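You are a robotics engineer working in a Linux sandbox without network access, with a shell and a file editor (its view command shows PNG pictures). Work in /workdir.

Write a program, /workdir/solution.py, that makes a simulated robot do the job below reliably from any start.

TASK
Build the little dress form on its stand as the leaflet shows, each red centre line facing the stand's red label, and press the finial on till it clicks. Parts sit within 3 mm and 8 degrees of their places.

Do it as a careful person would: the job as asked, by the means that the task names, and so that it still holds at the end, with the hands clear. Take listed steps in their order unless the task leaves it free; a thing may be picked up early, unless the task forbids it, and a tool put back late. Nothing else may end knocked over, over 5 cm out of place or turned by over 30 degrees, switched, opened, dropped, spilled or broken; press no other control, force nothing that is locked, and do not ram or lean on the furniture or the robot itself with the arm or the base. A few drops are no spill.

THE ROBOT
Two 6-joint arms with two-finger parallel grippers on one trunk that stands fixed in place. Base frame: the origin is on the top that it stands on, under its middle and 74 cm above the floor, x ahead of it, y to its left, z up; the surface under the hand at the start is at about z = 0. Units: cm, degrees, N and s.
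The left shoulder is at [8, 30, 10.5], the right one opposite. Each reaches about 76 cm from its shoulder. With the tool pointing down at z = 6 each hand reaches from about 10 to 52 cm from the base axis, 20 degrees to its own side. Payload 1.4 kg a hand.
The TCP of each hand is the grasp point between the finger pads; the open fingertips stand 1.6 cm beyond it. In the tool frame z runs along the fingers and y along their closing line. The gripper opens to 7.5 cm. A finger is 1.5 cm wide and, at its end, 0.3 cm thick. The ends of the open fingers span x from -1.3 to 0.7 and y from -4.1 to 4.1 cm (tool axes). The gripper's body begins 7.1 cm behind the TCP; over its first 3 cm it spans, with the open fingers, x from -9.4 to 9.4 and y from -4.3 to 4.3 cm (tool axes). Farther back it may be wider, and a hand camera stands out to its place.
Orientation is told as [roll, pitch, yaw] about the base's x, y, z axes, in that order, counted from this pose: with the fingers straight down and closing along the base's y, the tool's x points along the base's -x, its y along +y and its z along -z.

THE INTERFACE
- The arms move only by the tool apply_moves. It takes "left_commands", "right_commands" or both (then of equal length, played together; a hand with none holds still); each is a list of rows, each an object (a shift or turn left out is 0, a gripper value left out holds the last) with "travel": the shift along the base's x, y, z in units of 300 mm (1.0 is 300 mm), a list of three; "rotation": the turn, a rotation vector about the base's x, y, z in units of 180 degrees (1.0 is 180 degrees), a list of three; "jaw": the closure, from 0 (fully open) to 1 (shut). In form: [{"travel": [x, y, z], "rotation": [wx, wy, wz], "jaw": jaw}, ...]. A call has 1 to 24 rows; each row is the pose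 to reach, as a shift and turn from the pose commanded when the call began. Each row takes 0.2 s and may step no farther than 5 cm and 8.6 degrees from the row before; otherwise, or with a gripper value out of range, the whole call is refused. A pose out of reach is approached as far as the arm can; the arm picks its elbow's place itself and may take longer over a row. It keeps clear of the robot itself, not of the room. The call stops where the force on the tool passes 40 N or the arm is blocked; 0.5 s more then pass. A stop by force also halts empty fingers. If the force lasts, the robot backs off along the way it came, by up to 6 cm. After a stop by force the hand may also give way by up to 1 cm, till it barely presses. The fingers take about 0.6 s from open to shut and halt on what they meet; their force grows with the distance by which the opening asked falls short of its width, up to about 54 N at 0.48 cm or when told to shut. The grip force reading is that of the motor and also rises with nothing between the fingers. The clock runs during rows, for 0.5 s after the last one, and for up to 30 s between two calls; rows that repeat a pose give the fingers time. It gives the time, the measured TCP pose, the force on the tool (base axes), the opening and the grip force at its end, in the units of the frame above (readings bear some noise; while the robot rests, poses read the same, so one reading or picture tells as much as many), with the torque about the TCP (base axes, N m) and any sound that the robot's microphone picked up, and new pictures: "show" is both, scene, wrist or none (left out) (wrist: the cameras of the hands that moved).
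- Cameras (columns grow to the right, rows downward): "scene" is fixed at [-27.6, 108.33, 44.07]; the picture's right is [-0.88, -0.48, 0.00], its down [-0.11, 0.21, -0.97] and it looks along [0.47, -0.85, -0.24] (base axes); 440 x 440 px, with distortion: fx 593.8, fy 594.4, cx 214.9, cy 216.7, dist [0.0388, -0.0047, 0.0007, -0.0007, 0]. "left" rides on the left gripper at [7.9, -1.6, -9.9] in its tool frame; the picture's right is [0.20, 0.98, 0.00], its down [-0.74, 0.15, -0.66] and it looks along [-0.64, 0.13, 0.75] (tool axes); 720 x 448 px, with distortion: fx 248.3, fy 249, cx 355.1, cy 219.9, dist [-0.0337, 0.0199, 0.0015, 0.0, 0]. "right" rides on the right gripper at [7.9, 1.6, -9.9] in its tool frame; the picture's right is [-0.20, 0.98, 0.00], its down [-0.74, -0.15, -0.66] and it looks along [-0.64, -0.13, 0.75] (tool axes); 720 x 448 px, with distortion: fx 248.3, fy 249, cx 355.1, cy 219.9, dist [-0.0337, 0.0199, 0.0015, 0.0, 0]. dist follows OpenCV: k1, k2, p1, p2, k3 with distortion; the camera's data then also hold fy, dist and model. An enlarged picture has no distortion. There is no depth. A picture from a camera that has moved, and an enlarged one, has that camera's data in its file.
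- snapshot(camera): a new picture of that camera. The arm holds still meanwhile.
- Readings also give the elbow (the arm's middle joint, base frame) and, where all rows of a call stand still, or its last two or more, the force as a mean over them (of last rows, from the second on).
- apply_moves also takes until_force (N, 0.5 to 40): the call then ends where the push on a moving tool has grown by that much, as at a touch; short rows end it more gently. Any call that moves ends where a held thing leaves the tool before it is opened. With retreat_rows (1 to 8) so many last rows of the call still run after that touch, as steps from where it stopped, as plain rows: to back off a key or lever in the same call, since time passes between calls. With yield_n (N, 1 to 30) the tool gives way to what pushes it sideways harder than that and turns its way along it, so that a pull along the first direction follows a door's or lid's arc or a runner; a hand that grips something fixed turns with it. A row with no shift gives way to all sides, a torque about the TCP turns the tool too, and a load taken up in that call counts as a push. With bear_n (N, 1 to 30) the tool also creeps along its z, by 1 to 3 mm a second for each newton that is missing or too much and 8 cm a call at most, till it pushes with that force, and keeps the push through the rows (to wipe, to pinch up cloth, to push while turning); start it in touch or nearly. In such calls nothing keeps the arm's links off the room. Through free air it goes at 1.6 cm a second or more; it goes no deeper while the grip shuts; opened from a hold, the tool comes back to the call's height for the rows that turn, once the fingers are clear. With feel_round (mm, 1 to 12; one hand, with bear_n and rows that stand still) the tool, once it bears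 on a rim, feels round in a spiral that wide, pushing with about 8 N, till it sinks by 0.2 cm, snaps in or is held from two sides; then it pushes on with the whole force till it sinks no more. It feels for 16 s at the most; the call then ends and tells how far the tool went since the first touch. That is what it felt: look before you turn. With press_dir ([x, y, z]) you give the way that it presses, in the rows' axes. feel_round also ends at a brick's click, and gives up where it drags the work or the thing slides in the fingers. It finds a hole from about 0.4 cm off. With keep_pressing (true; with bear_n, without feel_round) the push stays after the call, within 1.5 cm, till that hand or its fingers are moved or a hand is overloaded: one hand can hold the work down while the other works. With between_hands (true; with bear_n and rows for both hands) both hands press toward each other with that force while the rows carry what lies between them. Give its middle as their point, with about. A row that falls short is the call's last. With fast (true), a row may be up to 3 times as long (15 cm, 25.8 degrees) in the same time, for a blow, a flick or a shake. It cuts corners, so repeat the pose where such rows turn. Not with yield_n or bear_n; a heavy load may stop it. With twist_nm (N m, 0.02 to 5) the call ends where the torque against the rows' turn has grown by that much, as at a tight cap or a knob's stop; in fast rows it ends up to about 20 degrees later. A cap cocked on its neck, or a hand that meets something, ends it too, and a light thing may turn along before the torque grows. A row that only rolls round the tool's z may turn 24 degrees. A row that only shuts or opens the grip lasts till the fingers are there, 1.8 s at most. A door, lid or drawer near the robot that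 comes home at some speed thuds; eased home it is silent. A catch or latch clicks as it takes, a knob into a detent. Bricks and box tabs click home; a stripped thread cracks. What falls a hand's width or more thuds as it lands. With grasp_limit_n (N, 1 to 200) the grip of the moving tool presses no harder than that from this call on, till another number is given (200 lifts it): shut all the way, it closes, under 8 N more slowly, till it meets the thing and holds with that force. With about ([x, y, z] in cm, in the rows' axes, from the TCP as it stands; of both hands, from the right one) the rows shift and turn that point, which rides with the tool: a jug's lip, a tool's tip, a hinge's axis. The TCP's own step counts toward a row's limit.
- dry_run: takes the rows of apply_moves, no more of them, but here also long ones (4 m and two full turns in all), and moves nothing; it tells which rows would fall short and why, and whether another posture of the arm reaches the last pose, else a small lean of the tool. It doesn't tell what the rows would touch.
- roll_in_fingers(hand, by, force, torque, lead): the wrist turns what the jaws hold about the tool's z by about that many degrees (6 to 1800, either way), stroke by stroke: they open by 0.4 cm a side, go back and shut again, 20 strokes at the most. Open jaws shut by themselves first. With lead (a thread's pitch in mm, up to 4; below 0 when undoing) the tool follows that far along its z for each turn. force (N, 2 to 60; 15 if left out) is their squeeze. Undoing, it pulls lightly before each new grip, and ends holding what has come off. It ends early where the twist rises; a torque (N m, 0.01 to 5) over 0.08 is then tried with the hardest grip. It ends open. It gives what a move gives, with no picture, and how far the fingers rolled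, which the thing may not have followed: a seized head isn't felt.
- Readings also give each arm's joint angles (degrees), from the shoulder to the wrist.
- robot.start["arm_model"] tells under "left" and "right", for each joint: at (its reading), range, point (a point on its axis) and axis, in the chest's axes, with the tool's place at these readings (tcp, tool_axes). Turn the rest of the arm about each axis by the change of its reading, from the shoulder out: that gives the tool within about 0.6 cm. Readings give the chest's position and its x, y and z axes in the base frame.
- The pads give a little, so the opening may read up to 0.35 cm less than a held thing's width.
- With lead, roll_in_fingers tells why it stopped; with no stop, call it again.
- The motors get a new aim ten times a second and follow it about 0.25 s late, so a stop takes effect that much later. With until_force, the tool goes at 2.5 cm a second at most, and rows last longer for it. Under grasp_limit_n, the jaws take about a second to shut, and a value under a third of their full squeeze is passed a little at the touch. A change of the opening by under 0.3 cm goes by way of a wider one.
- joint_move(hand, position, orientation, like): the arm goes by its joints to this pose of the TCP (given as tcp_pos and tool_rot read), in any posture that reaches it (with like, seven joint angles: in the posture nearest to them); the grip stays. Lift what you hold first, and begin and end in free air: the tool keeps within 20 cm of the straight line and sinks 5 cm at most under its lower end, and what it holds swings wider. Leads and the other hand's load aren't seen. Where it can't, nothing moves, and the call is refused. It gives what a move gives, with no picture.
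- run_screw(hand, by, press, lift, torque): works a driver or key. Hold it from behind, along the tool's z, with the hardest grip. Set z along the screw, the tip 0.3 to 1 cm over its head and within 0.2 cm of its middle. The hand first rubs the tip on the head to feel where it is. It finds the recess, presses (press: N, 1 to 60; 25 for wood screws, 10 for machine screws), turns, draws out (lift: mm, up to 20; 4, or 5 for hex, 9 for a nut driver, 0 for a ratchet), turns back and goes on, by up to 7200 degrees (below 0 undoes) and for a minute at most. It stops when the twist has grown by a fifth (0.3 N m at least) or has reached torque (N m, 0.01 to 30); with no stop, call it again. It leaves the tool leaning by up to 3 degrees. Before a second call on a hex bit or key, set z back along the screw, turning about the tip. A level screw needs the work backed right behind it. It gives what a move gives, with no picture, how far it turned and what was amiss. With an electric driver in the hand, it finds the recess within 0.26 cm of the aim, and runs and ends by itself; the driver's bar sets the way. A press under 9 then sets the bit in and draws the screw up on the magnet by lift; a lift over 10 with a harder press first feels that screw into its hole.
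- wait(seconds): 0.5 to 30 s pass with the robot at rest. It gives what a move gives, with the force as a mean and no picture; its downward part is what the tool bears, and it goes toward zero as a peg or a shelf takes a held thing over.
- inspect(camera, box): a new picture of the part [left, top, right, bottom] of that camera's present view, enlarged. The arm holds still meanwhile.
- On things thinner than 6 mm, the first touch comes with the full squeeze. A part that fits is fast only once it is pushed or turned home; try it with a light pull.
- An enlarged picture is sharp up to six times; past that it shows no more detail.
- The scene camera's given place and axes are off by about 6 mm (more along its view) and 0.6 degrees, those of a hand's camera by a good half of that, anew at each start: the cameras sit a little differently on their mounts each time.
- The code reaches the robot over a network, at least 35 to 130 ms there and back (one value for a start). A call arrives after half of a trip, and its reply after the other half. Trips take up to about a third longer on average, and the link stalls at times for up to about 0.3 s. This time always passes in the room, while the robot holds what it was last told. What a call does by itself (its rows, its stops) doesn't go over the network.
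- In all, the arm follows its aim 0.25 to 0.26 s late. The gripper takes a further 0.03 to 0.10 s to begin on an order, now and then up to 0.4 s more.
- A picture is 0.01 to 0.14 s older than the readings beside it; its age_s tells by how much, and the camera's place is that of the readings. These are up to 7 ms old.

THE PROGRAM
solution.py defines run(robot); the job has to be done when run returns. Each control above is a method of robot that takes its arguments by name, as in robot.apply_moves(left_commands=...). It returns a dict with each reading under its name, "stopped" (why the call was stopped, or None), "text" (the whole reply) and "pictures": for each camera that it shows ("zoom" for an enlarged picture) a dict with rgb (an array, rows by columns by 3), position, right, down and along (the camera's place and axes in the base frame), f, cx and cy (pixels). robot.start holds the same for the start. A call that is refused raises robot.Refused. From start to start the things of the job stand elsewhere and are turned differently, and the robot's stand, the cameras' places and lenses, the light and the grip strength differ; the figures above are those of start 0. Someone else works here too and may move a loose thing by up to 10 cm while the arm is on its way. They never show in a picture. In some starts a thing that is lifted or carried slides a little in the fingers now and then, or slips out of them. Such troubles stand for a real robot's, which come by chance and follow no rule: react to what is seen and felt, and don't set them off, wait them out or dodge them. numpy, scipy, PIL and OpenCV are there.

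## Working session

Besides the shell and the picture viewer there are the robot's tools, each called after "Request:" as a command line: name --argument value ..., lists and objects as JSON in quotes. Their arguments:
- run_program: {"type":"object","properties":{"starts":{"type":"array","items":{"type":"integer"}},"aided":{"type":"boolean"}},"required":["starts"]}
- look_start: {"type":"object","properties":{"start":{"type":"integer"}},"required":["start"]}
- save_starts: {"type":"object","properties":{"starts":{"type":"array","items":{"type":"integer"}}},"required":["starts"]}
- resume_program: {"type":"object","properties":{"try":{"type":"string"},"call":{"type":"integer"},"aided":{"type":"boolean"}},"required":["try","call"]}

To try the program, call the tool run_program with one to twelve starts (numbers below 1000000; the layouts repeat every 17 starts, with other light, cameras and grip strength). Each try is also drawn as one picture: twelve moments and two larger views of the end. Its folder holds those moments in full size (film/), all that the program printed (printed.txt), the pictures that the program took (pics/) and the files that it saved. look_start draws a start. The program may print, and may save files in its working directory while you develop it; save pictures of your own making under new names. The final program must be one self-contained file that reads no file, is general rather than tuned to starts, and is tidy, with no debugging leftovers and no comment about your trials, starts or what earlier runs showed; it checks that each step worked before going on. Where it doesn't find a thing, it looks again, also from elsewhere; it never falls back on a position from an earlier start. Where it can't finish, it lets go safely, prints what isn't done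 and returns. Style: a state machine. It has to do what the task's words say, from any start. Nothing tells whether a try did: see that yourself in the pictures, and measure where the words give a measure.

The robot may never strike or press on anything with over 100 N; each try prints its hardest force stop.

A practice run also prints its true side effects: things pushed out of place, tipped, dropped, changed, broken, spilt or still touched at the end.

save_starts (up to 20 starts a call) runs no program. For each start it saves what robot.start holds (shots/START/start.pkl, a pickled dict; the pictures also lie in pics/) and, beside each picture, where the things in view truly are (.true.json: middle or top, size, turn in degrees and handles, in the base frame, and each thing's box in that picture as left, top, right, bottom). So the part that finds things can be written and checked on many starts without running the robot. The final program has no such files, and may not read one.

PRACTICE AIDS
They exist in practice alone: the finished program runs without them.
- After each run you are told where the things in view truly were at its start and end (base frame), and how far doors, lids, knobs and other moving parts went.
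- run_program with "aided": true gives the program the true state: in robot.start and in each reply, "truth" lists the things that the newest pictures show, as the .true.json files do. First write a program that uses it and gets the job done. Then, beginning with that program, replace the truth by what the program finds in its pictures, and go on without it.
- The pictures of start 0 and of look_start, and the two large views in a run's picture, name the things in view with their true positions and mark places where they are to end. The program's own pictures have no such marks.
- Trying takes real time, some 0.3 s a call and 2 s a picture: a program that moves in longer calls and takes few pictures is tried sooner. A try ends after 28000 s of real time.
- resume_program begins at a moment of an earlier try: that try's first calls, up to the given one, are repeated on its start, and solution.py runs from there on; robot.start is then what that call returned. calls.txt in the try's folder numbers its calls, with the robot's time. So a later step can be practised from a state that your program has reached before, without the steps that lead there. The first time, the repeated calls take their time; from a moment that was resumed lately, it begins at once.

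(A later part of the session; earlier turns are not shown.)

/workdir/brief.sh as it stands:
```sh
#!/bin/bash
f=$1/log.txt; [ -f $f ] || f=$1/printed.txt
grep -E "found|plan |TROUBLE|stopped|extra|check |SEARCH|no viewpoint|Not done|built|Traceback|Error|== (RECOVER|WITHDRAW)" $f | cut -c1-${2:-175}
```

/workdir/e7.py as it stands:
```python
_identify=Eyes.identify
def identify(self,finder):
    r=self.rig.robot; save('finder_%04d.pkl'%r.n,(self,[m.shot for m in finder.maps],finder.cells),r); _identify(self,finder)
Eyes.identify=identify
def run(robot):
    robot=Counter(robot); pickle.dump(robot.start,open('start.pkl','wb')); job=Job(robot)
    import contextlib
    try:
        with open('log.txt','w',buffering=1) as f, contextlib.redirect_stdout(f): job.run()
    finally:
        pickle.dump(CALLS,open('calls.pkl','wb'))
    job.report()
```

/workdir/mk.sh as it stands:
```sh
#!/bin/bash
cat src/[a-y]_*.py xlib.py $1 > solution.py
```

```bash
cd /workdir; grep -n -B22 -A12 "TROUBLE" runs/029_start216/printed.txt | cut -c1-190; echo ------; grep -n -B14 -A8 "== SEARCH" runs/029_start216/printed.txt | cut -c1-190 | head -70
```

```text
386-   sight [0.04 1.06 0.15] base 0.73 [0.6 0.7 0.5]
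387-== SEAT plate call 623 clock 950.3 real 1657 cpu 182
388-   push 0.49 [-0.02  0.02  0.55] [-0.3 -0.5  0.2]
389-   push 0.05 [ 0.   -0.07  0.02] [-2.1 -0.6 -4.9]
390-   push -0.15 [-0.06 -0.01  0.04] [-0.2  0.5 -0.1]
391-      refit 0.79 #629 plate [ 31.9  -11.88  27.99] yaw 44.8 lean 0.6 TRUE d[ 0.03  0.   -0.01] yaw 118 tilt 1 (own yaw 45)
392-   sight [0.03 0.06 0.18] base 0.68 [ 0.1 -0.4  0.4]
393-== RELEASE plate call 629 clock 955.9 real 1669 cpu 182
394-   eased [-0.01  0.03  0.02] [-1.  -0.7 -1.2]
395-== CHECK plate call 633 clock 961.3 real 1676 cpu 182
396-      refit 0.77 #635 plate [ 31.93 -11.82  27.94] yaw -89.3 lean 0.2 TRUE d[ 0.07 -0.04 -0.06] yaw 118 tilt 0 (own yaw -89)
397-   check plate [0.03 0.03 0.24] plate [ 31.93 -11.82  27.94] yaw -89.3 lean 0.2 TRUE d[ 0.07 -0.04 -0.06] yaw 118 tilt 0 (own yaw -89)
398-== CHOOSE plate call 635 clock 961.3 real 1678 cpu 183
399-   plan finial 4 right grip yaw 120 tilt 45 w 2.2 FINAL [ 31.9  -11.82  28.72] yaw -89.2 lean 0.2
400-== FETCH finial call 635 clock 961.3 real 1680 cpu 185
401-      round finial 0.99
402-      refit 0.84 #641 finial [ 8.   -4.21  0.  ] yaw -0.0 lean 0.0 TRUE d[-0.01  0.03  0.01] yaw -55 tilt 0 (own yaw 0)
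403-   [646] extra {'right hand out of reach, approached as far as the arm can': "row 1 (row 1: the arm would meet the robot's body; short by 0.5 cm and 0.0 degrees)"}
404-   [647] extra {'right hand out of reach, approached as far as the arm can': "row 1 (row 1: the arm would meet the robot's body; short by 0.4 cm and 0.0 degrees)"}
405-   [648] extra {'right hand out of reach, approached as far as the arm can': "row 1 (row 1: the arm would meet the robot's body; short by 0.5 cm and 0.0 degrees)"}
406-   [649] extra {'right hand out of reach, approached as far as the arm can': "row 1 (row 1: the arm would meet the robot's body; short by 0.5 cm and 0.0 degrees)"}
407-   at [-0.02  0.03  1.36] [-0.2  0.6  0.2]
408:TROUBLE Trouble('the fingers missed the finial')
409-== RECOVER finial call 650 clock 984.8 real 1709 cpu 186
410-== CHOOSE finial call 651 clock 985.9 real 1710 cpu 186
411-   plan finial 4 right grip yaw 150 tilt 45 w 2.2 FINAL [ 31.9  -11.82  28.72] yaw -119.2 lean 0.2
412-== FETCH finial call 651 clock 985.9 real 1712 cpu 188
413-      refit 0.89 #656 finial [ 8.13 -4.23 -0.  ] yaw -0.0 lean 0.0 TRUE d[0.13 0.02 0.01] yaw -55 tilt 0 (own yaw 0)
414-   at [ 0.02 -0.01 -0.02] [0.1 0.2 0.1]
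415-   gap 2.11 2.2291788428271935
416-== PRESENT finial call 664 clock 1001.7 real 1735 cpu 189
417-      refit 0.95 #674 finial [ 31.95 -11.52  31.76] yaw -119.2 lean 0.5 TRUE d[-0.   -0.05 -0.03] yaw -174 tilt 0 (own yaw -119)
418-   sight [0.33 3.06 0.44] base 0.75 [-0.3 -0.1 -0.3]
419-   slid 0.06 0.3
420-== LINE_UP finial call 674 clock 1020.0 real 1768 cpu 192
------
36-      refit 0.91 #64 neck [ 43.29 -13.18   0.57] yaw 157.0 lean 0.1 TRUE d[ 0.04 -0.02  0.01] yaw 157 tilt 0 (own yaw 157)
37-   at [-0.01 -0.05 -0.14] [ 1.6 -0.7  0.4]
38-   gap 2.77 2.664712664745393
39-== SET_DOWN neck call 71 clock 176.9 real 391 cpu 72
40-      round hip 0.88
41-      refit 0.95 #75 neck [ 36.56 -31.64   5.85] yaw -120.5 lean 0.8 TRUE d[ 0.01 -0.01 -0.12] yaw -120 tilt 1 (own yaw -120)
42-   slid 0.16 1.4
43-   down [ 0.04 -0.11 -0.12] [-0.3 -0.3  2.1]
44-      refit 0.92 #82 neck [ 36.61 -32.03   0.57] yaw -119.7 lean 0.3 TRUE d[ 0.06 -0.01  0.  ] yaw -119 tilt 0 (own yaw -119)
45-== CHOOSE neck call 82 clock 192.3 real 415 cpu 74
46-   plan pole 4 left grip yaw -90 tilt 30 w 0.9 FINAL [ 31.75 -11.86   2.1 ] yaw -0.5 lean 0.5
47-== FETCH pole call 82 clock 192.3 real 416 cpu 74
48-      round bust 0.00
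49-      round pole 0.81
50:== SEARCH pole call 87 clock 205.0 real 431 cpu 75
51-      find bust False [0.59 0.46 0.33]
52-   found bust bust [38.55 12.75  0.57] yaw -94.1 lean 0.6 TRUE d[ 0.08  0.01 -0.03] yaw -94 tilt 0 (own yaw -94)
53-== CHOOSE pole call 98 clock 219.6 real 453 cpu 77
54-   plan pole 4 left grip yaw -90 tilt 30 w 0.9 FINAL [ 31.75 -11.86   2.1 ] yaw -0.5 lean 0.5
55-== FETCH pole call 98 clock 219.6 real 454 cpu 77
56-      round pole 0.81
57-      refit 0.77 #103 pole [45.92  1.08  0.61] yaw 89.3 lean 1.2 TRUE d[-0.01  0.01  0.01] yaw -90 tilt 0 (own yaw 90)
58-   at [-0.03 -0.05  0.16] [-1.2  0.6 -0.6]
--
225-   push 0.05 [-0.04  0.02  0.04] [-1.   0.3  0.2]
226-   push -0.15 [-0.07  0.01  0.02] [ 0.2  0.9 -1.4]
227-      refit 0.82 #366 bust [ 31.96 -11.95  18.37] yaw -90.3 lean 0.8 TRUE d[ 0.05 -0.12 -0.02] yaw -90 tilt 1 (own yaw -90)
228-   sight [0.03 0.05 0.6 ] base 0.79 [-0.8 -1.1  0.1]
229-== RELEASE bust call 366 clock 547.1 real 992 cpu 107
230-   eased [-0.02  0.02  0.07] [-0.2 -0.7 -1.8]
231-== CHECK bust call 370 clock 552.4 real 998 cpu 107
232-      refit 0.74 #372 bust [ 31.94 -11.89  18.32] yaw -89.9 lean 0.2 TRUE d[ 0.07 -0.02 -0.07] yaw -89 tilt 0 (own yaw -90)
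233-   check bust [0.11 0.01 0.27] bust [ 31.94 -11.89  18.32] yaw -89.9 lean 0.2 TRUE d[ 0.07 -0.02 -0.07] yaw -89 tilt 0 (own yaw -90)
234-== CHOOSE bust call 372 clock 552.4 real 1001 cpu 108
235-   plan first arm 4 right grip yaw 0 tilt 10 w 2.7 stage [ 36.58 -41.91   0.6 ] yaw -120.0 lean 0.0
236-== FETCH first arm call 372 clock 552.4 real 1002 cpu 109
237-      round first arm 0.75
238-      refit 0.21 #379 arm [  7.38 -12.87  -0.05] yaw 150.6 lean 1.7 TRUE d[ 0.31  0.28 -0.05] yaw 81 tilt 0 (own yaw 151)
239:== SEARCH first arm call 379 clock 568.3 real 1019 cpu 110
240-      find arm False [0.48 0.31 0.3 ]
241-      find arm True [0.48 0.31 0.3  0.25 0.   0.25 0.   0.   0.22]
242-   found first arm arm [  7.28 -12.92  -0.02] yaw 81.6 lean 0.2 TRUE d[-0.01  0.08 -0.02] yaw 81 tilt 0 (own yaw 82)
243-== CHOOSE first arm call 390 clock 585.4 real 1041 cpu 114
244-   plan first arm 99 left grip yaw 180 tilt 20 w 2.7 stage [36.94 18.09  0.6 ] yaw -120.0 lean 0.0
245-== FETCH first arm call 390 clock 585.4 real 1042 cpu 115
246-      round first arm 0.99
247-      refit 0.81 #397 arm [  7.39 -12.97  -0.01] yaw 80.0 lean 0.1 TRUE d[ 0.08  0.03 -0.01] yaw 81 tilt 0 (own yaw 80)
```

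```bash
cd /workdir; grep -n -B12 -A22 "TROUBLE" runs/029_start200/printed.txt | cut -c1-190; grep -n -B8 -A8 "== SEARCH" runs/029_start209/printed.txt runs/029_start210/printed.txt -h | cut -c1-190
```

```text
450-      refit 0.55 #630 neck [31.91 -1.82 25.53] yaw -89.4 lean 0.3 TRUE d[ 0.02  0.01 -0.04] yaw -89 tilt 0 (own yaw -89)
451-   check neck [ 0.02 -0.    1.06] neck [31.91 -1.82 25.53] yaw -89.4 lean 0.3 TRUE d[ 0.02  0.01 -0.04] yaw -89 tilt 0 (own yaw -89)
452-== CHOOSE neck call 630 clock 891.7 real 1615 cpu 164
453-   plan plate 4 right grip yaw 15 tilt 45 w 3.0 FINAL [31.92 -1.83 27.94] yaw 30.6 lean 0.3
454-== FETCH plate call 630 clock 891.7 real 1615 cpu 164
455-      round plate 0.69
456-      refit 0.89 #636 plate [ 46.95 -17.05   0.61] yaw -0.0 lean 0.1 TRUE d[0.02 0.06 0.01] yaw 0 tilt 0 (own yaw 0)
457-   at [-0.03  0.02 -0.  ] [-1.2  0.   0.3]
458-   gap 2.84 2.9966357774711843
459-== PRESENT plate call 645 clock 916.1 real 1646 cpu 166
460-   [646] extra {'heard': 'thud', 'stopped in row 18 (right hand)': 'the held thing left the tool; the commanded pose is now the measured one'}
461-   [646] stopped: stopped in row 18 (right hand): the held thing left the tool; the commanded pose is now the measured one
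462:TROUBLE Trouble('the part has left the fingers')
463-== RECOVER plate call 646 clock 921.1 real 1653 cpu 167
464-== SEARCH plate call 647 clock 922.9 real 1655 cpu 167
465-      find plate False [0.66 0.3  0.33]
466-   found plate plate [40.79 -8.5   0.6 ] yaw -6.8 lean 0.4 TRUE d[ 0.02 -0.02  0.  ] yaw 24 tilt 0 (own yaw -7)
467-== CHOOSE plate call 658 clock 942.0 real 1683 cpu 171
468-   plan plate 4 right grip yaw 120 tilt 45 w 3.0 FINAL [31.92 -1.83 27.94] yaw -74.4 lean 0.3
469-== FETCH plate call 658 clock 942.0 real 1684 cpu 171
470-      round stand 0.69
471-      round plate 0.73
472-      refit 0.94 #664 plate [40.78 -8.48  0.62] yaw -6.7 lean 0.3 TRUE d[0.01 0.   0.02] yaw 24 tilt 0 (own yaw -6)
473-   at [0.02 0.02 0.05] [ 0.1 -0.3  1.6]
474-   gap 2.84 3.007531778640655
475-== PRESENT plate call 674 clock 974.5 real 1733 cpu 181
476-   [675] extra {'heard': 'thud', 'stopped in row 18 (right hand)': 'the held thing left the tool; the commanded pose is now the measured one'}
477-   [675] stopped: stopped in row 18 (right hand): the held thing left the tool; the commanded pose is now the measured one
478:TROUBLE Trouble('the part has left the fingers')
479-== RECOVER plate call 675 clock 982.4 real 1748 cpu 185
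480-== SEARCH plate call 675 clock 982.4 real 1748 cpu 185
481-      find plate False [0.71 0.52 0.42]
482-   found plate plate [ 40.78 -11.68   0.59] yaw -0.1 lean 0.5 TRUE d[ 0.02  0.   -0.01] yaw 8 tilt 0 (own yaw 0)
483-== CHOOSE plate call 686 clock 999.4 real 1773 cpu 187
484-   plan plate 4 right grip yaw 30 tilt 45 w 3.0 FINAL [31.92 -1.83 27.94] yaw 15.6 lean 0.3
485-== FETCH plate call 686 clock 999.4 real 1773 cpu 187
486-      round plate 0.73
487-      refit 0.91 #691 plate [ 40.82 -11.64   0.6 ] yaw -0.1 lean 0.4 TRUE d[0.06 0.04 0.  ] yaw 8 tilt 0 (own yaw 0)
488-   at [ 0.03  0.03 -0.02] [-2.4 -1.7  0.1]
489-   gap 2.86 3.0051096103513704
490-== PRESENT plate call 700 clock 1017.6 real 1799 cpu 189
491-      refit 0.65 #709 plate [32.12 -1.79 31.71] yaw 15.3 lean 0.5 TRUE d[-0.08  0.05  0.01] yaw 23 tilt 0 (own yaw 16)
492-   sight [0.23 3.78 0.47] base 0.57 [ 0.3 -0.3 -0.5]
493-   slid 0.08 0.4
494-== LINE_UP plate call 709 clock 1034.1 real 1833 cpu 194
495-   settle [0.   0.04 1.79] [0.7 0.1 1.4]
496-      refit 0.66 #715 plate [31.82 -1.66 29.68] yaw 15.3 lean 0.2 TRUE d[ 0.02 -0.02 -0.02] yaw 23 tilt 1 (own yaw 16)
497-   sight [0.17 1.76 0.09] base 0.59 [0.8 0.8 0. ]
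498-   slid 0.04 0.1
499-== ENTER plate call 716 clock 1039.9 real 1845 cpu 194
500-   push 1.07 [ 0.06 -0.07  1.05] [0.  1.5 1.3]
270-== CHECK bust call 400 clock 569.6 real 1004 cpu 91
271-      refit 0.79 #402 bust [ 31.9  -11.88  18.33] yaw -89.5 lean 0.1 TRUE d[-0.02 -0.09 -0.05] yaw -89 tilt 0 (own yaw -89)
272-   check bust [ 0.06 -0.01  0.14] bust [ 31.9  -11.88  18.33] yaw -89.5 lean 0.1 TRUE d[-0.02 -0.09 -0.05] yaw -89 tilt 0 (own yaw -89)
273-== CHOOSE bust call 402 clock 569.6 real 1007 cpu 92
274-   plan first arm 4 right grip yaw -105 tilt 90 w 3.0 stage [ 27.56 -33.35   1.69] yaw 7.9 lean 86.6
275-== FETCH first arm call 402 clock 569.6 real 1009 cpu 94
276-      round first arm 0.57
277-      refit 0.29 #408 arm [  8.66 -16.98   0.55] yaw 144.0 lean 79.4 TRUE d[ 0.28  0.21 -0.22] yaw 87 tilt 91 (own yaw 145)
278:== SEARCH first arm call 408 clock 608.9 real 1064 cpu 119
279-      find arm False [0.19 0.19 0.17]
280-      find arm True [0.19 0.19 0.17 0.6  0.6  0.37 0.46 0.56 0.58]
281-   found first arm arm [ 15.47 -16.82   1.13] yaw 165.8 lean 90.6 TRUE d[0.01 0.13 0.07] yaw 87 tilt 91 (own yaw 166)
282-== CHOOSE first arm call 419 clock 629.2 real 1092 cpu 124
283-   plan first arm 99 right grip yaw -165 tilt 80 w 2.5 stage [ 27.27 -33.3    1.77] yaw -114.2 lean 90.6
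284-== FETCH first arm call 419 clock 629.2 real 1096 cpu 128
285-      round first arm 0.96
286-      refit 0.67 #424 arm [ 15.58 -16.8    1.09] yaw 166.8 lean 91.4 TRUE d[ 0.12  0.11 -0.03] yaw 87 tilt 91 (own yaw 167)
--
340-   eased [ 0.17 -0.07  0.04] [ 1.2 -0.9  0.3]
341-== CHECK neck call 490 clock 721.3 real 1343 cpu 144
342-      refit 0.58 #492 neck [31.49  8.31 25.55] yaw -91.4 lean 0.2 TRUE d[-0.01  0.03 -0.01] yaw -92 tilt 0 (own yaw -91)
343-   check neck [ 0.03 -0.01  0.76] neck [31.49  8.31 25.55] yaw -91.4 lean 0.2 TRUE d[-0.01  0.03 -0.01] yaw -92 tilt 0 (own yaw -91)
344-== CHOOSE neck call 492 clock 721.3 real 1348 cpu 146
345-   plan plate 4 right grip yaw 15 tilt 15 w 3.0 stage [ 26.38 -16.7    0.6 ] yaw 0.0 lean 0.0
346-== FETCH plate call 492 clock 721.3 real 1348 cpu 147
347-      round plate 0.00
348:== SEARCH plate call 497 clock 736.6 real 1368 cpu 148
349-      find plate False [0.64 0.47 0.26]
350-   found plate plate [ 46.23 -13.68   0.61] yaw -0.1 lean 0.7 TRUE d[0.03 0.01 0.01] yaw 100 tilt 0 (own yaw 0)
351-== CHOOSE plate call 508 clock 753.6 real 1389 cpu 150
352-   plan plate 99 right grip yaw 15 tilt 10 w 3.0 stage [ 26.38 -16.7    0.6 ] yaw 0.0 lean 0.0
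353-== FETCH plate call 508 clock 753.6 real 1389 cpu 150
354-      round plate 0.91
355-      refit 0.88 #513 plate [ 46.29 -13.62   0.61] yaw -0.1 lean 0.7 TRUE d[0.09 0.07 0.01] yaw 100 tilt 0 (own yaw 0)
356-   at [-0.04  0.07  0.06] [-0.3  0.5  1.2]
```

```bash
cd /workdir; ./mk.sh e7.py; python -c "
import ast,sys
ast.parse(open('solution.py').read())
exec(open('solution.py').read()); print('ok')"
```

```text
ok
```

Request:
run_program --starts '[215,300,301,302,303,304,305,306]' --aided true

```text
start 215: the program ran to its end; ended at 1306 s after 830 calls; force stops 0; side effects: none; picture: runs/030_start215/film.png
truly, at the start (base frame, cm): square form pole middle [45.6, 21.0, 5.4], turned -90.0 degrees; skirt cage middle [38.9, 33.4, 2.1], turned 25.0 degrees; hip section middle [47.7, -12.4, 4.0], turned 121.0 degrees; waist section middle [33.4, 24.4, 2.8], turned -11.0 degrees; bust section middle [46.5, 12.5, 4.8], turned -77.0 degrees; neck section middle [15.6, -1.7, 2.3], turned -124.0 degrees; form arm middle [49.1, 1.0, 4.2], turned 103.0 degrees; form arm middle [17.8, 6.2, 4.2], turned 32.0 degrees; neck plate middle [35.4, -12.2, 1.0], turned -13.0 degrees; wooden finial middle [38.5, 17.3, 2.1], turned 35.0 degrees; blue project board middle [35.6, 8.0, 1.4], turned -90.0 degrees; small form stand middle [31.6, 8.0, 2.6], turned -90.0 degrees; dress form leaflet middle [65.9, 9.2, 13.3], turned -89.0 degrees
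truly, at the end (base frame, cm): square form pole middle [31.6, 8.0, 6.8], turned -90.0 degrees; skirt cage middle [31.6, 8.0, 8.1], turned -91.0 degrees; hip section middle [31.8, 8.0, 13.0], turned -90.0 degrees; waist section middle [31.6, 8.0, 17.4], turned -90.0 degrees; bust section middle [31.3, 8.0, 22.6], turned -90.0 degrees; neck section middle [31.7, 8.0, 27.5], turned -92.0 degrees; form arm middle [31.7, 13.9, 21.3], turned 90.0 degrees; form arm middle [31.6, 2.2, 21.3], turned -90.0 degrees; neck plate middle [31.6, 8.0, 28.4], turned -67.0 degrees; wooden finial middle [31.7, 8.0, 30.3], turned 40.0 degrees
The form is built and the finial has clicked.

start 300: the program ran to its end; ended at 1011 s after 716 calls; force stops 0; side effects: none; picture: runs/030_start300/film.png
truly, at the start (base frame, cm): square form pole middle [45.6, 21.0, 5.4], turned -90.0 degrees; skirt cage middle [38.9, 33.4, 2.1], turned 25.0 degrees; hip section middle [47.7, -12.4, 4.0], turned 121.0 degrees; waist section middle [33.4, 24.4, 2.8], turned -11.0 degrees; bust section middle [46.5, 12.5, 4.8], turned -77.0 degrees; neck section middle [15.6, -1.7, 2.3], turned -124.0 degrees; form arm middle [49.1, 1.0, 4.2], turned 103.0 degrees; form arm middle [17.8, 6.2, 4.2], turned 32.0 degrees; neck plate middle [35.4, -12.2, 1.0], turned -13.0 degrees; wooden finial middle [38.5, 17.3, 2.1], turned 35.0 degrees; blue project board middle [35.6, 8.0, 1.4], turned -90.0 degrees; small form stand middle [31.6, 8.0, 2.6], turned -90.0 degrees; dress form leaflet middle [65.9, 9.2, 13.3], turned -89.0 degrees
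truly, at the end (base frame, cm): square form pole middle [31.6, 8.0, 6.8], turned 180.0 degrees; skirt cage middle [31.6, 7.9, 8.1], turned -90.0 degrees; hip section middle [31.8, 8.0, 13.0], turned -90.0 degrees; waist section middle [31.6, 8.0, 17.4], turned -90.0 degrees; bust section middle [31.2, 7.9, 22.6], turned -90.0 degrees; neck section middle [31.7, 7.9, 27.5], turned -91.0 degrees; form arm middle [31.6, 2.1, 21.3], turned -90.0 degrees; form arm middle [31.7, 13.8, 21.3], turned 90.0 degrees; neck plate middle [31.7, 7.9, 28.4], turned -64.0 degrees; wooden finial middle [31.6, 7.9, 30.3], turned 34.0 degrees
The form is built and the finial has clicked.

start 301: the program ran to its end; ended at 937 s after 668 calls; force stops 0; side effects: none; picture: runs/030_start301/film.png
truly, at the start (base frame, cm): square form pole middle [45.6, 1.0, 5.4], turned -90.0 degrees; skirt cage middle [14.2, 20.2, 1.8], turned 150.0 degrees; hip section middle [32.5, -48.1, 3.8], turned 8.0 degrees; waist section middle [29.7, 22.8, 2.7], turned -85.0 degrees; bust section middle [47.5, 15.2, 4.8], turned -85.0 degrees; neck section middle [43.1, -13.2, 2.5], turned 157.0 degrees; form arm middle [7.1, -13.6, 3.6], turned 81.0 degrees; form arm middle [16.8, 12.3, 4.2], turned -91.0 degrees; neck plate middle [46.9, -42.4, 1.0], turned 65.0 degrees; wooden finial middle [7.8, -4.5, 1.5], turned -55.0 degrees; blue project board middle [35.6, -12.0, 1.4], turned -90.0 degrees; small form stand middle [31.6, -12.0, 2.6], turned -90.0 degrees; dress form leaflet middle [65.4, -12.0, 13.3], turned -90.0 degrees
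truly, at the end (base frame, cm): square form pole middle [31.6, -12.0, 6.8], turned -180.0 degrees; skirt cage middle [31.6, -12.0, 8.1], turned 90.0 degrees; hip section middle [31.8, -12.0, 13.0], turned -89.0 degrees; waist section middle [31.5, -12.0, 17.4], turned -89.0 degrees; bust section middle [31.1, -12.1, 22.6], turned -89.0 degrees; neck section middle [31.5, -12.1, 27.5], turned -89.0 degrees; form arm middle [31.6, -17.9, 21.3], turned -89.0 degrees; form arm middle [31.5, -6.2, 21.3], turned 91.0 degrees; neck plate middle [31.6, -12.1, 28.4], turned 116.0 degrees; wooden finial middle [31.5, -12.1, 30.3], turned -167.0 degrees; blue denim shorts middle [16.7, 77.0, 0.5], its own corners (two of the hem, then the upper outer ends) [[40.5, 108.6, 1.3], [40.4, 45.4, 0.8], [-7.4, 57.2, 0.8], [-7.4, 96.5, 1.7]], the middle of its top edge [-7.5, 77.0, 0.4], 100% lying open; small form stand middle [31.6, -12.0, 2.6], turned -90.0 degrees; blue project board middle [35.6, -12.0, 1.4], turned -90.0 degrees
The form is built and the finial has clicked.

start 302: the program ran to its end; ended at 1152 s after 814 calls; force stops 0; side effects: none; picture: runs/030_start302/film.png
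truly, at the start (base frame, cm): square form pole middle [45.6, 11.0, 5.4], turned -90.0 degrees; skirt cage middle [36.9, 26.6, 2.1], turned -112.0 degrees; hip section middle [38.0, -37.0, 3.9], turned -11.0 degrees; waist section middle [14.9, 16.2, 2.6], turned -179.0 degrees; bust section middle [50.8, 27.5, 4.8], turned -144.0 degrees; neck section middle [27.4, -11.8, 2.5], turned 147.0 degrees; form arm middle [39.2, -2.9, 4.2], turned 171.0 degrees; form arm middle [25.2, 8.9, 4.2], turned -39.0 degrees; neck plate middle [21.6, 0.5, 1.0], turned 0.0 degrees; wooden finial middle [26.1, -24.0, 2.1], turned -86.0 degrees; blue project board middle [35.6, -2.0, 1.4], turned -90.0 degrees; small form stand middle [31.6, -2.0, 2.6], turned -90.0 degrees; dress form leaflet middle [65.4, -2.0, 13.3], turned -90.0 degrees
truly, at the end (base frame, cm): skirt cage middle [31.6, -2.0, 8.1], turned 90.0 degrees; hip section middle [31.8, -2.0, 13.0], turned -90.0 degrees; waist section middle [31.6, -2.0, 17.4], turned -90.0 degrees; bust section middle [31.2, -1.9, 22.6], turned -91.0 degrees; neck section middle [31.6, -1.9, 27.5], turned -90.0 degrees; form arm middle [31.5, -7.8, 21.3], turned -91.0 degrees; form arm middle [31.7, 3.9, 21.3], turned 89.0 degrees; neck plate middle [31.6, -1.9, 28.4], turned 22.0 degrees; wooden finial middle [31.6, -1.9, 30.3], turned -86.0 degrees
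The form is built and the finial has clicked.

start 303: the program ran to its end; ended at 1212 s after 757 calls; force stops 0; side effects: none; picture: runs/030_start303/film.png
truly, at the start (base frame, cm): square form pole middle [45.6, 16.0, 5.4], turned -90.0 degrees; skirt cage middle [20.0, 8.0, 2.1], turned 5.0 degrees; hip section middle [38.2, -20.6, 4.0], turned -123.0 degrees; waist section middle [38.6, 13.6, 2.8], turned 4.0 degrees; bust section middle [45.1, 36.3, 4.8], turned -94.0 degrees; neck section middle [25.1, -7.8, 2.5], turned -41.0 degrees; form arm middle [18.8, -4.6, 4.2], turned -129.0 degrees; form arm middle [54.0, 27.2, 4.2], turned -7.0 degrees; neck plate middle [41.7, 5.9, 1.0], turned 59.0 degrees; blue project board middle [35.6, 3.0, 1.4], turned -90.0 degrees; small form stand middle [31.6, 3.0, 2.6], turned -90.0 degrees; dress form leaflet middle [65.4, 3.0, 13.3], turned -90.0 degrees
truly, at the end (base frame, cm): square form pole middle [31.6, 3.0, 6.8], turned 180.0 degrees; skirt cage middle [31.6, 3.0, 8.1], turned -90.0 degrees; hip section middle [31.8, 3.0, 13.0], turned -90.0 degrees; waist section middle [31.5, 3.0, 17.4], turned -91.0 degrees; bust section middle [31.2, 3.1, 22.6], turned -91.0 degrees; neck section middle [31.6, 3.0, 27.5], turned -92.0 degrees; form arm middle [31.5, -2.8, 21.3], turned -91.0 degrees; form arm middle [31.6, 8.9, 21.3], turned 89.0 degrees
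The form is built and the finial has clicked.

start 304: the program ran to its end; ended at 974 s after 707 calls; force stops 0; side effects: none; picture: runs/030_start304/film.png
truly, at the start (base frame, cm): square form pole middle [45.6, 11.0, 5.4], turned -90.0 degrees; skirt cage middle [19.2, 10.0, 2.1], turned -38.0 degrees; hip section middle [45.1, -1.9, 4.0], turned -87.0 degrees; waist section middle [47.2, 29.3, 2.8], turned -167.0 degrees; bust section middle [36.2, 10.0, 4.8], turned -23.0 degrees; neck section middle [36.6, -21.2, 2.5], turned 15.0 degrees; form arm middle [19.5, 0.5, 4.2], turned -30.0 degrees; form arm middle [10.7, -13.9, 3.6], turned 68.0 degrees; neck plate middle [37.2, -13.6, 1.0], turned -46.0 degrees; wooden finial middle [49.3, 9.2, 2.1], turned 91.0 degrees; blue project board middle [35.6, -2.0, 1.4], turned -90.0 degrees; small form stand middle [31.6, -2.0, 2.6], turned -90.0 degrees; dress form leaflet middle [65.4, -2.0, 13.3], turned -90.0 degrees
truly, at the end (base frame, cm): skirt cage middle [31.6, -2.0, 8.1], turned -90.0 degrees; hip section middle [31.8, -2.0, 13.0], turned -89.0 degrees; waist section middle [31.6, -2.0, 17.4], turned -89.0 degrees; bust section middle [31.2, -2.1, 22.6], turned -89.0 degrees; neck section middle [31.7, -2.0, 27.5], turned -88.0 degrees; form arm middle [31.6, 3.8, 21.3], turned 91.0 degrees; form arm middle [31.8, -7.9, 21.3], turned -89.0 degrees; neck plate middle [31.6, -2.0, 28.4], turned -8.0 degrees; wooden finial middle [31.6, -2.0, 30.3], turned 56.0 degrees
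The form is built and the finial has clicked.

start 305: the program ran to its end; ended at 932 s after 646 calls; force stops 0; side effects: none; picture: runs/030_start305/film.png
truly, at the start (base frame, cm): square form pole middle [45.6, 21.0, 5.4], turned -90.0 degrees; skirt cage middle [13.7, 12.9, 1.8], turned 11.0 degrees; hip section middle [28.5, -8.0, 4.0], turned -53.0 degrees; waist section middle [37.6, 38.2, 2.8], turned -3.0 degrees; bust section middle [43.0, 29.9, 4.8], turned -161.0 degrees; neck section middle [35.2, -17.8, 2.5], turned 137.0 degrees; form arm middle [22.3, -23.8, 4.2], turned -35.0 degrees; form arm middle [37.1, 21.5, 4.2], turned -71.0 degrees; neck plate middle [42.2, -2.4, 1.0], turned 88.0 degrees; wooden finial middle [17.9, -8.4, 2.1], turned -30.0 degrees; blue project board middle [35.6, 8.0, 1.4], turned -90.0 degrees; small form stand middle [31.6, 8.0, 2.6], turned -90.0 degrees; dress form leaflet middle [65.4, 8.0, 13.3], turned -90.0 degrees
truly, at the end (base frame, cm): skirt cage middle [31.6, 8.0, 8.1], turned 89.0 degrees; hip section middle [31.8, 8.0, 13.0], turned -91.0 degrees; waist section middle [31.6, 8.0, 17.4], turned -91.0 degrees; bust section middle [31.3, 8.0, 22.6], turned -91.0 degrees; neck section middle [31.7, 8.0, 27.5], turned -91.0 degrees; form arm middle [31.6, 2.2, 21.3], turned -91.0 degrees; form arm middle [31.7, 13.9, 21.3], turned 89.0 degrees; neck plate middle [31.7, 8.0, 28.4], turned 115.0 degrees; wooden finial middle [31.6, 8.0, 30.3], turned -8.0 degrees
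The form is built and the finial has clicked.

start 306: the program ran to its end; ended at 579 s after 370 calls; force stops 0; side effects: none; picture: runs/030_start306/film.png
truly, at the start (base frame, cm): square form pole middle [45.6, 11.0, 5.4], turned -90.0 degrees; skirt cage middle [30.0, 9.1, 2.1], turned -16.0 degrees; hip section middle [46.6, -8.8, 4.0], turned -180.0 degrees; waist section middle [8.8, -10.3, 2.2], turned -83.0 degrees; bust section middle [34.6, 23.6, 4.8], turned -16.0 degrees; neck section middle [37.6, -31.8, 2.5], turned -88.0 degrees; form arm middle [52.2, -21.3, 4.2], turned -79.0 degrees; form arm middle [33.8, 37.1, 3.6], turned 0.0 degrees; neck plate middle [19.7, -15.8, 1.0], turned 92.0 degrees; wooden finial middle [49.0, -34.2, 2.1], turned -135.0 degrees; blue project board middle [35.6, -2.0, 1.4], turned -90.0 degrees; small form stand middle [31.6, -2.0, 2.6], turned -90.0 degrees; dress form leaflet middle [65.4, -2.0, 13.3], turned -90.0 degrees
truly, at the end (base frame, cm): square form pole middle [31.6, -2.0, 6.8], turned -180.0 degrees; skirt cage middle [31.6, -2.0, 8.1], turned -90.0 degrees; hip section middle [31.7, -2.0, 13.0], turned -90.0 degrees; waist section middle [31.5, -2.0, 17.4], turned -90.0 degrees; bust section middle [33.9, 16.1, 2.8], turned -9.0 degrees; neck section middle [37.6, -31.8, 2.5], turned -88.0 degrees; form arm middle [52.2, -21.3, 4.2], turned -79.0 degrees; form arm middle [33.8, 37.1, 3.6], turned 0.0 degrees; wooden finial middle [49.0, -34.2, 2.1], turned -135.0 degrees
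Not done: bust, first arm, second arm, neck, plate, finial not in place (there is no way to take the bust).
```

```bash
cd /workdir; ./brief.sh runs/030_start306 | tail -70
```

```text
   found stand stand [31.93 -2.2   0.67] yaw -89.8 lean 0.5 TRUE d[0.01 0.03 0.04] yaw -90 tilt 0 (own yaw -90)
   found holder holder [45.89 10.88  0.62] yaw 0.6 lean 0.6
   found hip hip [47.07 -8.74  0.57] yaw -179.2 lean 0.5 TRUE d[ 0.08  0.05 -0.03] yaw -180 tilt 0 (own yaw -180)
   found bust bust [34.89 23.8   0.63] yaw -15.6 lean 0.1 TRUE d[-0.   -0.01  0.04] yaw -16 tilt 0 (own yaw -16)
   found cage cage [30.26  8.86  0.63] yaw 164.6 lean 0.1 TRUE d[-0.01 -0.01  0.03] yaw -16 tilt 0 (own yaw 164)
   found pole pole [45.89 10.9   0.57] yaw 0.4 lean 0.4 TRUE d[ 0.02  0.01 -0.03] yaw -90 tilt 0 (own yaw 0)
   found first arm arm [ 52.85 -21.65   0.69] yaw -79.3 lean 0.8 TRUE d[0.09 0.08 0.09] yaw -79 tilt 0 (own yaw -80)
   found neck neck [ 38.17 -32.     0.61] yaw -90.2 lean 1.2 TRUE d[0.01 0.01 0.04] yaw -88 tilt 0 (own yaw -91)
   found finial finial [ 49.58 -34.29   0.63] yaw 0.1 lean 0.1 TRUE d[0.03 0.02 0.04] yaw -135 tilt 0 (own yaw -0)
   found plate plate [ 20.15 -16.09   0.58] yaw -0.3 lean 0.4 TRUE d[ 0.03  0.01 -0.02] yaw 92 tilt 0 (own yaw -1)
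   found waist waist [  9.22 -10.61  -0.02] yaw -82.1 lean 0.0 TRUE d[ 0.01  0.06 -0.02] yaw -83 tilt 0 (own yaw -83)
   found second arm arm [34.2  36.96  0.04] yaw 0.7 lean 0.1 TRUE d[-0.    0.06  0.04] yaw 0 tilt 0 (own yaw 0)
   plan pole 4 left grip yaw 0 tilt 20 w 0.9 FINAL [31.94 -2.19  2.06] yaw -89.8 lean 0.5
   check pole [ 0.03 -0.03  0.66] pole [32.04 -2.11  1.97] yaw -89.7 lean 0.4 TRUE d[ 0.09  0.09 -0.03] yaw -180 tilt 0 (own yaw -90)
   plan cage 4 left grip yaw 180 tilt 20 w 5.4 FINAL [32.02 -2.13  6.57] yaw 90.3 lean 0.4
   check cage [0.05 0.06 0.61] cage [32.03 -2.08  6.64] yaw -89.3 lean 0.3 TRUE d[0.09 0.14 0.04] yaw -90 tilt 0 (own yaw -90)
   plan hip 4 right grip yaw 180 tilt 30 w 1.2 FINAL [31.99 -2.12  9.56] yaw -89.6 lean 0.3
   check hip [ 0.13 -0.02  0.89] hip [32.01 -2.25  9.53] yaw -89.5 lean 0.0 TRUE d[ 0.04 -0.03 -0.07] yaw -90 tilt 0 (own yaw -90)
   plan waist 4 right grip yaw 90 tilt 40 w 2.4 FINAL [32.01 -2.25 15.16] yaw -89.5 lean 0.0
== SEARCH waist call 196 clock 323.7 real 634 cpu 80
   found waist waist [  1.81 -13.01  -0.03] yaw -79.5 lean 0.3 TRUE d[-0.02  0.09 -0.03] yaw -80 tilt 0 (own yaw -80)
   plan waist 4 right grip yaw 90 tilt 30 w 2.4 FINAL [32.01 -2.25 15.16] yaw -89.5 lean 0.0
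   check waist [0.01 0.01 0.27] waist [31.9  -2.17 15.13] yaw -89.5 lean 0.1 TRUE d[ 0.04 -0.04 -0.07] yaw -90 tilt 0 (own yaw -90)
   plan bust 4 left grip yaw 0 tilt 50 w 0.9 FINAL [31.9  -2.16 18.35] yaw -89.5 lean 0.1
   [278] extra {'stopped in row 1 (left hand)': 'the held thing left the tool; the commanded pose is now the measured one'}
   [278] stopped: stopped in row 1 (left hand): the held thing left the tool; the commanded pose is now the measured one
TROUBLE Trouble('the part has left the fingers')
== RECOVER bust call 278 clock 435.2 real 787 cpu 91
== SEARCH bust call 279 clock 436.9 real 788 cpu 91
   found bust bust [34.96 24.03  0.58] yaw -15.0 lean 0.4 TRUE d[ 0.06 -0.09 -0.02] yaw -15 tilt 0 (own yaw -15)
   plan bust 4 left grip yaw 0 tilt 50 w 0.9 FINAL [31.9  -2.16 18.35] yaw -89.5 lean 0.1
   [304] extra {'stopped in row 8 (left hand)': 'the held thing left the tool; the commanded pose is now the measured one'}
   [304] stopped: stopped in row 8 (left hand): the held thing left the tool; the commanded pose is now the measured one
TROUBLE Trouble('the part has left the fingers')
== RECOVER bust call 304 clock 472.3 real 837 cpu 94
== SEARCH bust call 305 clock 474.1 real 840 cpu 94
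   found bust bust [34.65 19.5   4.87] yaw -4.1 lean 114.9 TRUE d[-0.    0.27  0.91] yaw -9 tilt 115 (own yaw -4)
   plan bust 4 None
TROUBLE Trouble('there is no way to take the bust')
== RECOVER bust call 320 clock 498.6 real 880 cpu 100
== SEARCH bust call 321 clock 500.7 real 882 cpu 100
   found bust bust [34.65 19.49  4.87] yaw -4.1 lean 114.9 TRUE d[-0.    0.26  0.91] yaw -9 tilt 115 (own yaw -4)
   plan bust 4 None
TROUBLE Trouble('there is no way to take the bust')
== RECOVER bust call 336 clock 524.5 real 921 cpu 106
== SEARCH bust call 337 clock 526.8 real 923 cpu 106
   found bust bust [34.64 19.49  4.87] yaw -4.1 lean 115.0 TRUE d[-0.01  0.26  0.91] yaw -9 tilt 115 (own yaw -4)
   plan bust 4 None
TROUBLE Trouble('there is no way to take the bust')
== RECOVER bust call 352 clock 548.7 real 961 cpu 112
== SEARCH bust call 353 clock 550.9 real 963 cpu 112
   found bust bust [34.65 19.49  4.87] yaw -4.1 lean 115.0 TRUE d[-0.    0.26  0.91] yaw -9 tilt 115 (own yaw -4)
   plan bust 4 None
TROUBLE Trouble('there is no way to take the bust')
== RECOVER bust call 368 clock 573.1 real 999 cpu 118
== WITHDRAW bust call 369 clock 575.3 real 1000 cpu 118
Not done: bust, first arm, second arm, neck, plate, finial not in place (there is no way to take the bust).
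```

View /workdir/runs/030_start306/film.png

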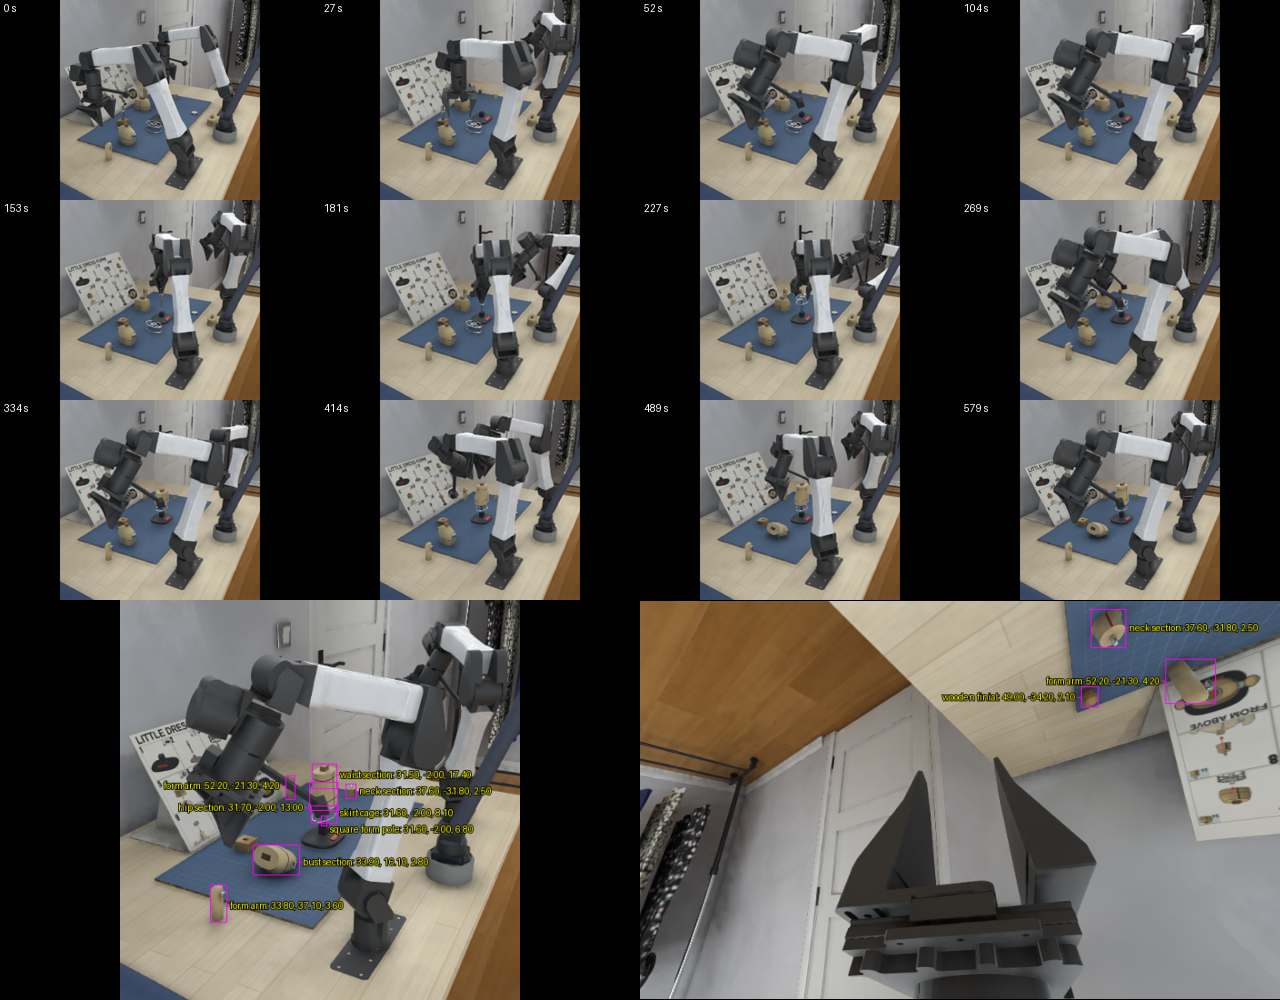

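```bash
cd /workdir; grep -n -A45 "plan bust 4 left" runs/030_start306/log.txt | cut -c1-190 | head -60; sed -n 265,306p runs/030_start306/calls.txt | cut -c1-220; ls runs/030_start306/pics | sed -n 1,400p | tail -60 | tr '\n' ' '
```

```text
184:   plan bust 4 left grip yaw 0 tilt 50 w 0.9 FINAL [31.9  -2.16 18.35] yaw -89.5 lean 0.1
185-== FETCH bust call 262 clock 411.8 real 760 cpu 89
186-      refit 0.84 #268 bust [34.79 23.82  0.64] yaw -14.7 lean 0.1 TRUE d[-0.08  0.01  0.04] yaw -16 tilt 0 (own yaw -15)
187-   at [ 0.03 -0.01 -0.19] [-0.2 -0.5 -0.5]
188-   gap 0.81 0.86
189-== PRESENT bust call 277 clock 434.1 real 784 cpu 90
190-   [278] extra {'stopped in row 1 (left hand)': 'the held thing left the tool; the commanded pose is now the measured one'}
191-   [278] stopped: stopped in row 1 (left hand): the held thing left the tool; the commanded pose is now the measured one
192-TROUBLE Trouble('the part has left the fingers')
193-== RECOVER bust call 278 clock 435.2 real 787 cpu 91
194-== SEARCH bust call 279 clock 436.9 real 788 cpu 91
195-      find bust False [0.6  0.43 0.6 ]
196-   found bust bust [34.96 24.03  0.58] yaw -15.0 lean 0.4 TRUE d[ 0.06 -0.09 -0.02] yaw -15 tilt 0 (own yaw -15)
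197-== CHOOSE bust call 290 clock 453.2 real 811 cpu 93
198:   plan bust 4 left grip yaw 0 tilt 50 w 0.9 FINAL [31.9  -2.16 18.35] yaw -89.5 lean 0.1
199-== FETCH bust call 290 clock 453.2 real 812 cpu 93
200-      refit 0.82 #295 bust [34.85 24.06  0.62] yaw -14.2 lean 0.2 TRUE d[-0.03 -0.05  0.03] yaw -15 tilt 0 (own yaw -15)
201-   at [-0.03  0.06 -0.12] [ 0.1 -0.2 -0.3]
202-   gap 0.81 0.86
203-== PRESENT bust call 303 clock 469.7 real 833 cpu 94
204-   [304] extra {'stopped in row 8 (left hand)': 'the held thing left the tool; the commanded pose is now the measured one'}
205-   [304] stopped: stopped in row 8 (left hand): the held thing left the tool; the commanded pose is now the measured one
206-TROUBLE Trouble('the part has left the fingers')
207-== RECOVER bust call 304 clock 472.3 real 837 cpu 94
208-== SEARCH bust call 305 clock 474.1 real 840 cpu 94
209-      find bust False [0.11 0.13 0.13]
210-      find bust True [0.11 0.13 0.13 0.73 0.52 0.18 0.71 0.15 0.1 ]
211-      refit 0.88 #320 bust [34.65 19.5   4.87] yaw -4.1 lean 114.9 TRUE d[-0.    0.27  0.91] yaw -9 tilt 115 (own yaw -4)
212-   found bust bust [34.65 19.5   4.87] yaw -4.1 lean 114.9 TRUE d[-0.    0.27  0.91] yaw -9 tilt 115 (own yaw -4)
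213-== CHOOSE bust call 320 clock 498.6 real 880 cpu 99
214-   plan bust 4 None
215-TROUBLE Trouble('there is no way to take the bust')
216-== RECOVER bust call 320 clock 498.6 real 880 cpu 100
217-== CHOOSE bust call 321 clock 500.7 real 882 cpu 100
218-== SEARCH bust call 321 clock 500.7 real 882 cpu 100
219-      find bust False [0.15 0.16 0.13]
220-      find bust True [0.15 0.16 0.13 0.74 0.47 0.25 0.36 0.17 0.09]
221-      refit 0.87 #336 bust [34.65 19.49  4.87] yaw -4.1 lean 114.9 TRUE d[-0.    0.26  0.91] yaw -9 tilt 115 (own yaw -4)
222-   found bust bust [34.65 19.49  4.87] yaw -4.1 lean 114.9 TRUE d[-0.    0.26  0.91] yaw -9 tilt 115 (own yaw -4)
223-== CHOOSE bust call 336 clock 524.5 real 920 cpu 105
224-   plan bust 4 None
225-TROUBLE Trouble('there is no way to take the bust')
226-== RECOVER bust call 336 clock 524.5 real 921 cpu 106
227-== CHOOSE bust call 337 clock 526.8 real 923 cpu 106
228-== SEARCH bust call 337 clock 526.8 real 923 cpu 106
229-      find bust False [0.15 0.2  0.13]
230-      find bust True [0.15 0.2  0.13 0.68 0.51 0.2  0.2  0.1  0.09]
231-      refit 0.88 #352 bust [34.64 19.49  4.87] yaw -4.1 lean 115.0 TRUE d[-0.01  0.26  0.91] yaw -9 tilt 115 (own yaw -4)
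232-   found bust bust [34.64 19.49  4.87] yaw -4.1 lean 115.0 TRUE d[-0.01  0.26  0.91] yaw -9 tilt 115 (own yaw -4)
233-== CHOOSE bust call 352 clock 548.7 real 961 cpu 111
234-   plan bust 4 None
235-TROUBLE Trouble('there is no way to take the bust')
236-== RECOVER bust call 352 clock 548.7 real 961 cpu 112
237-== CHOOSE bust call 353 clock 550.9 real 963 cpu 112
238-== SEARCH bust call 353 clock 550.9 real 963 cpu 112
239-      find bust False [0.15 0.14 0.16]
240-      find bust True [0.15 0.14 0.16 0.72 0.53 0.21 0.19 0.21 0.11]
241-      refit 0.88 #368 bust [34.65 19.49  4.87] yaw -4.1 lean 115.0 TRUE d[-0.    0.26  0.91] yaw -9 tilt 115 (own yaw -4)
242-   found bust bust [34.65 19.49  4.87] yaw -4.1 lean 115.0 TRUE d[-0.    0.26  0.91] yaw -9 tilt 115 (own yaw -4)
243-== CHOOSE bust call 368 clock 573.1 real 998 cpu 117
265 422.7 s apply_moves
266 423.8 s wait
267 423.9 s snapshot
268 424.2 s inspect
269 426.0 s apply_moves
270 427.0 s apply_moves
271 427.8 s apply_moves
272 428.8 s apply_moves
273 429.6 s apply_moves
274 430.4 s apply_moves
275 431.2 s apply_moves
276 432.7 s apply_moves
277 434.1 s apply_moves
278 435.2 s apply_moves
279 436.9 s apply_moves
280 437.7 s apply_moves
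281 438.5 s apply_moves
282 442.1 s apply_moves
283 443.2 s wait
284 443.3 s snapshot
285 448.1 s apply_moves
286 449.2 s wait
287 449.3 s snapshot
288 452.1 s apply_moves
289 453.2 s wait
290 453.3 s snapshot
291 456.3 s apply_moves
292 459.2 s apply_moves
293 460.3 s wait
294 460.4 s snapshot
295 460.7 s inspect
296 462.4 s apply_moves
297 463.3 s apply_moves
298 464.5 s apply_moves
299 465.3 s apply_moves
300 466.1 s apply_moves
301 466.9 s apply_moves
302 468.3 s apply_moves
303 469.7 s apply_moves
304 472.3 s apply_moves
305 474.1 s apply_moves
306 474.9 s apply_moves
288_zoom.json 288_zoom.png 293_zoom.json 293_zoom.png 294_zoom.json 294_zoom.png 300_left.json 300_left.png 301_zoom.json 301_zoom.png 318_left.json 318_left.png 321_left.json 321_left.png 324_left.json 324_left.png 329_left.json 329_left.png 330_zoom.json 330_zoom.png 345_left.json 345_left.png 348_left.json 348_left.png 352_left.json 352_left.png 355_left.json 355_left.png 356_zoom.json 356_zoom.png 362_left.json 362_left.png 365_left.json 365_left.png 369_left.json 369_left.png 372_left.json 372_left.png 373_zoom.json 373_zoom.png 379_left.json 379_left.png 382_left.json 382_left.png 385_left.json 385_left.png 389_left.json 389_left.png 390_zoom.json 390_zoom.png 396_left.json 396_left.png 399_left.json 399_left.png 402_left.json 402_left.png 405_left.json 405_left.png 406_zoom.json 406_zoom.png 
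```

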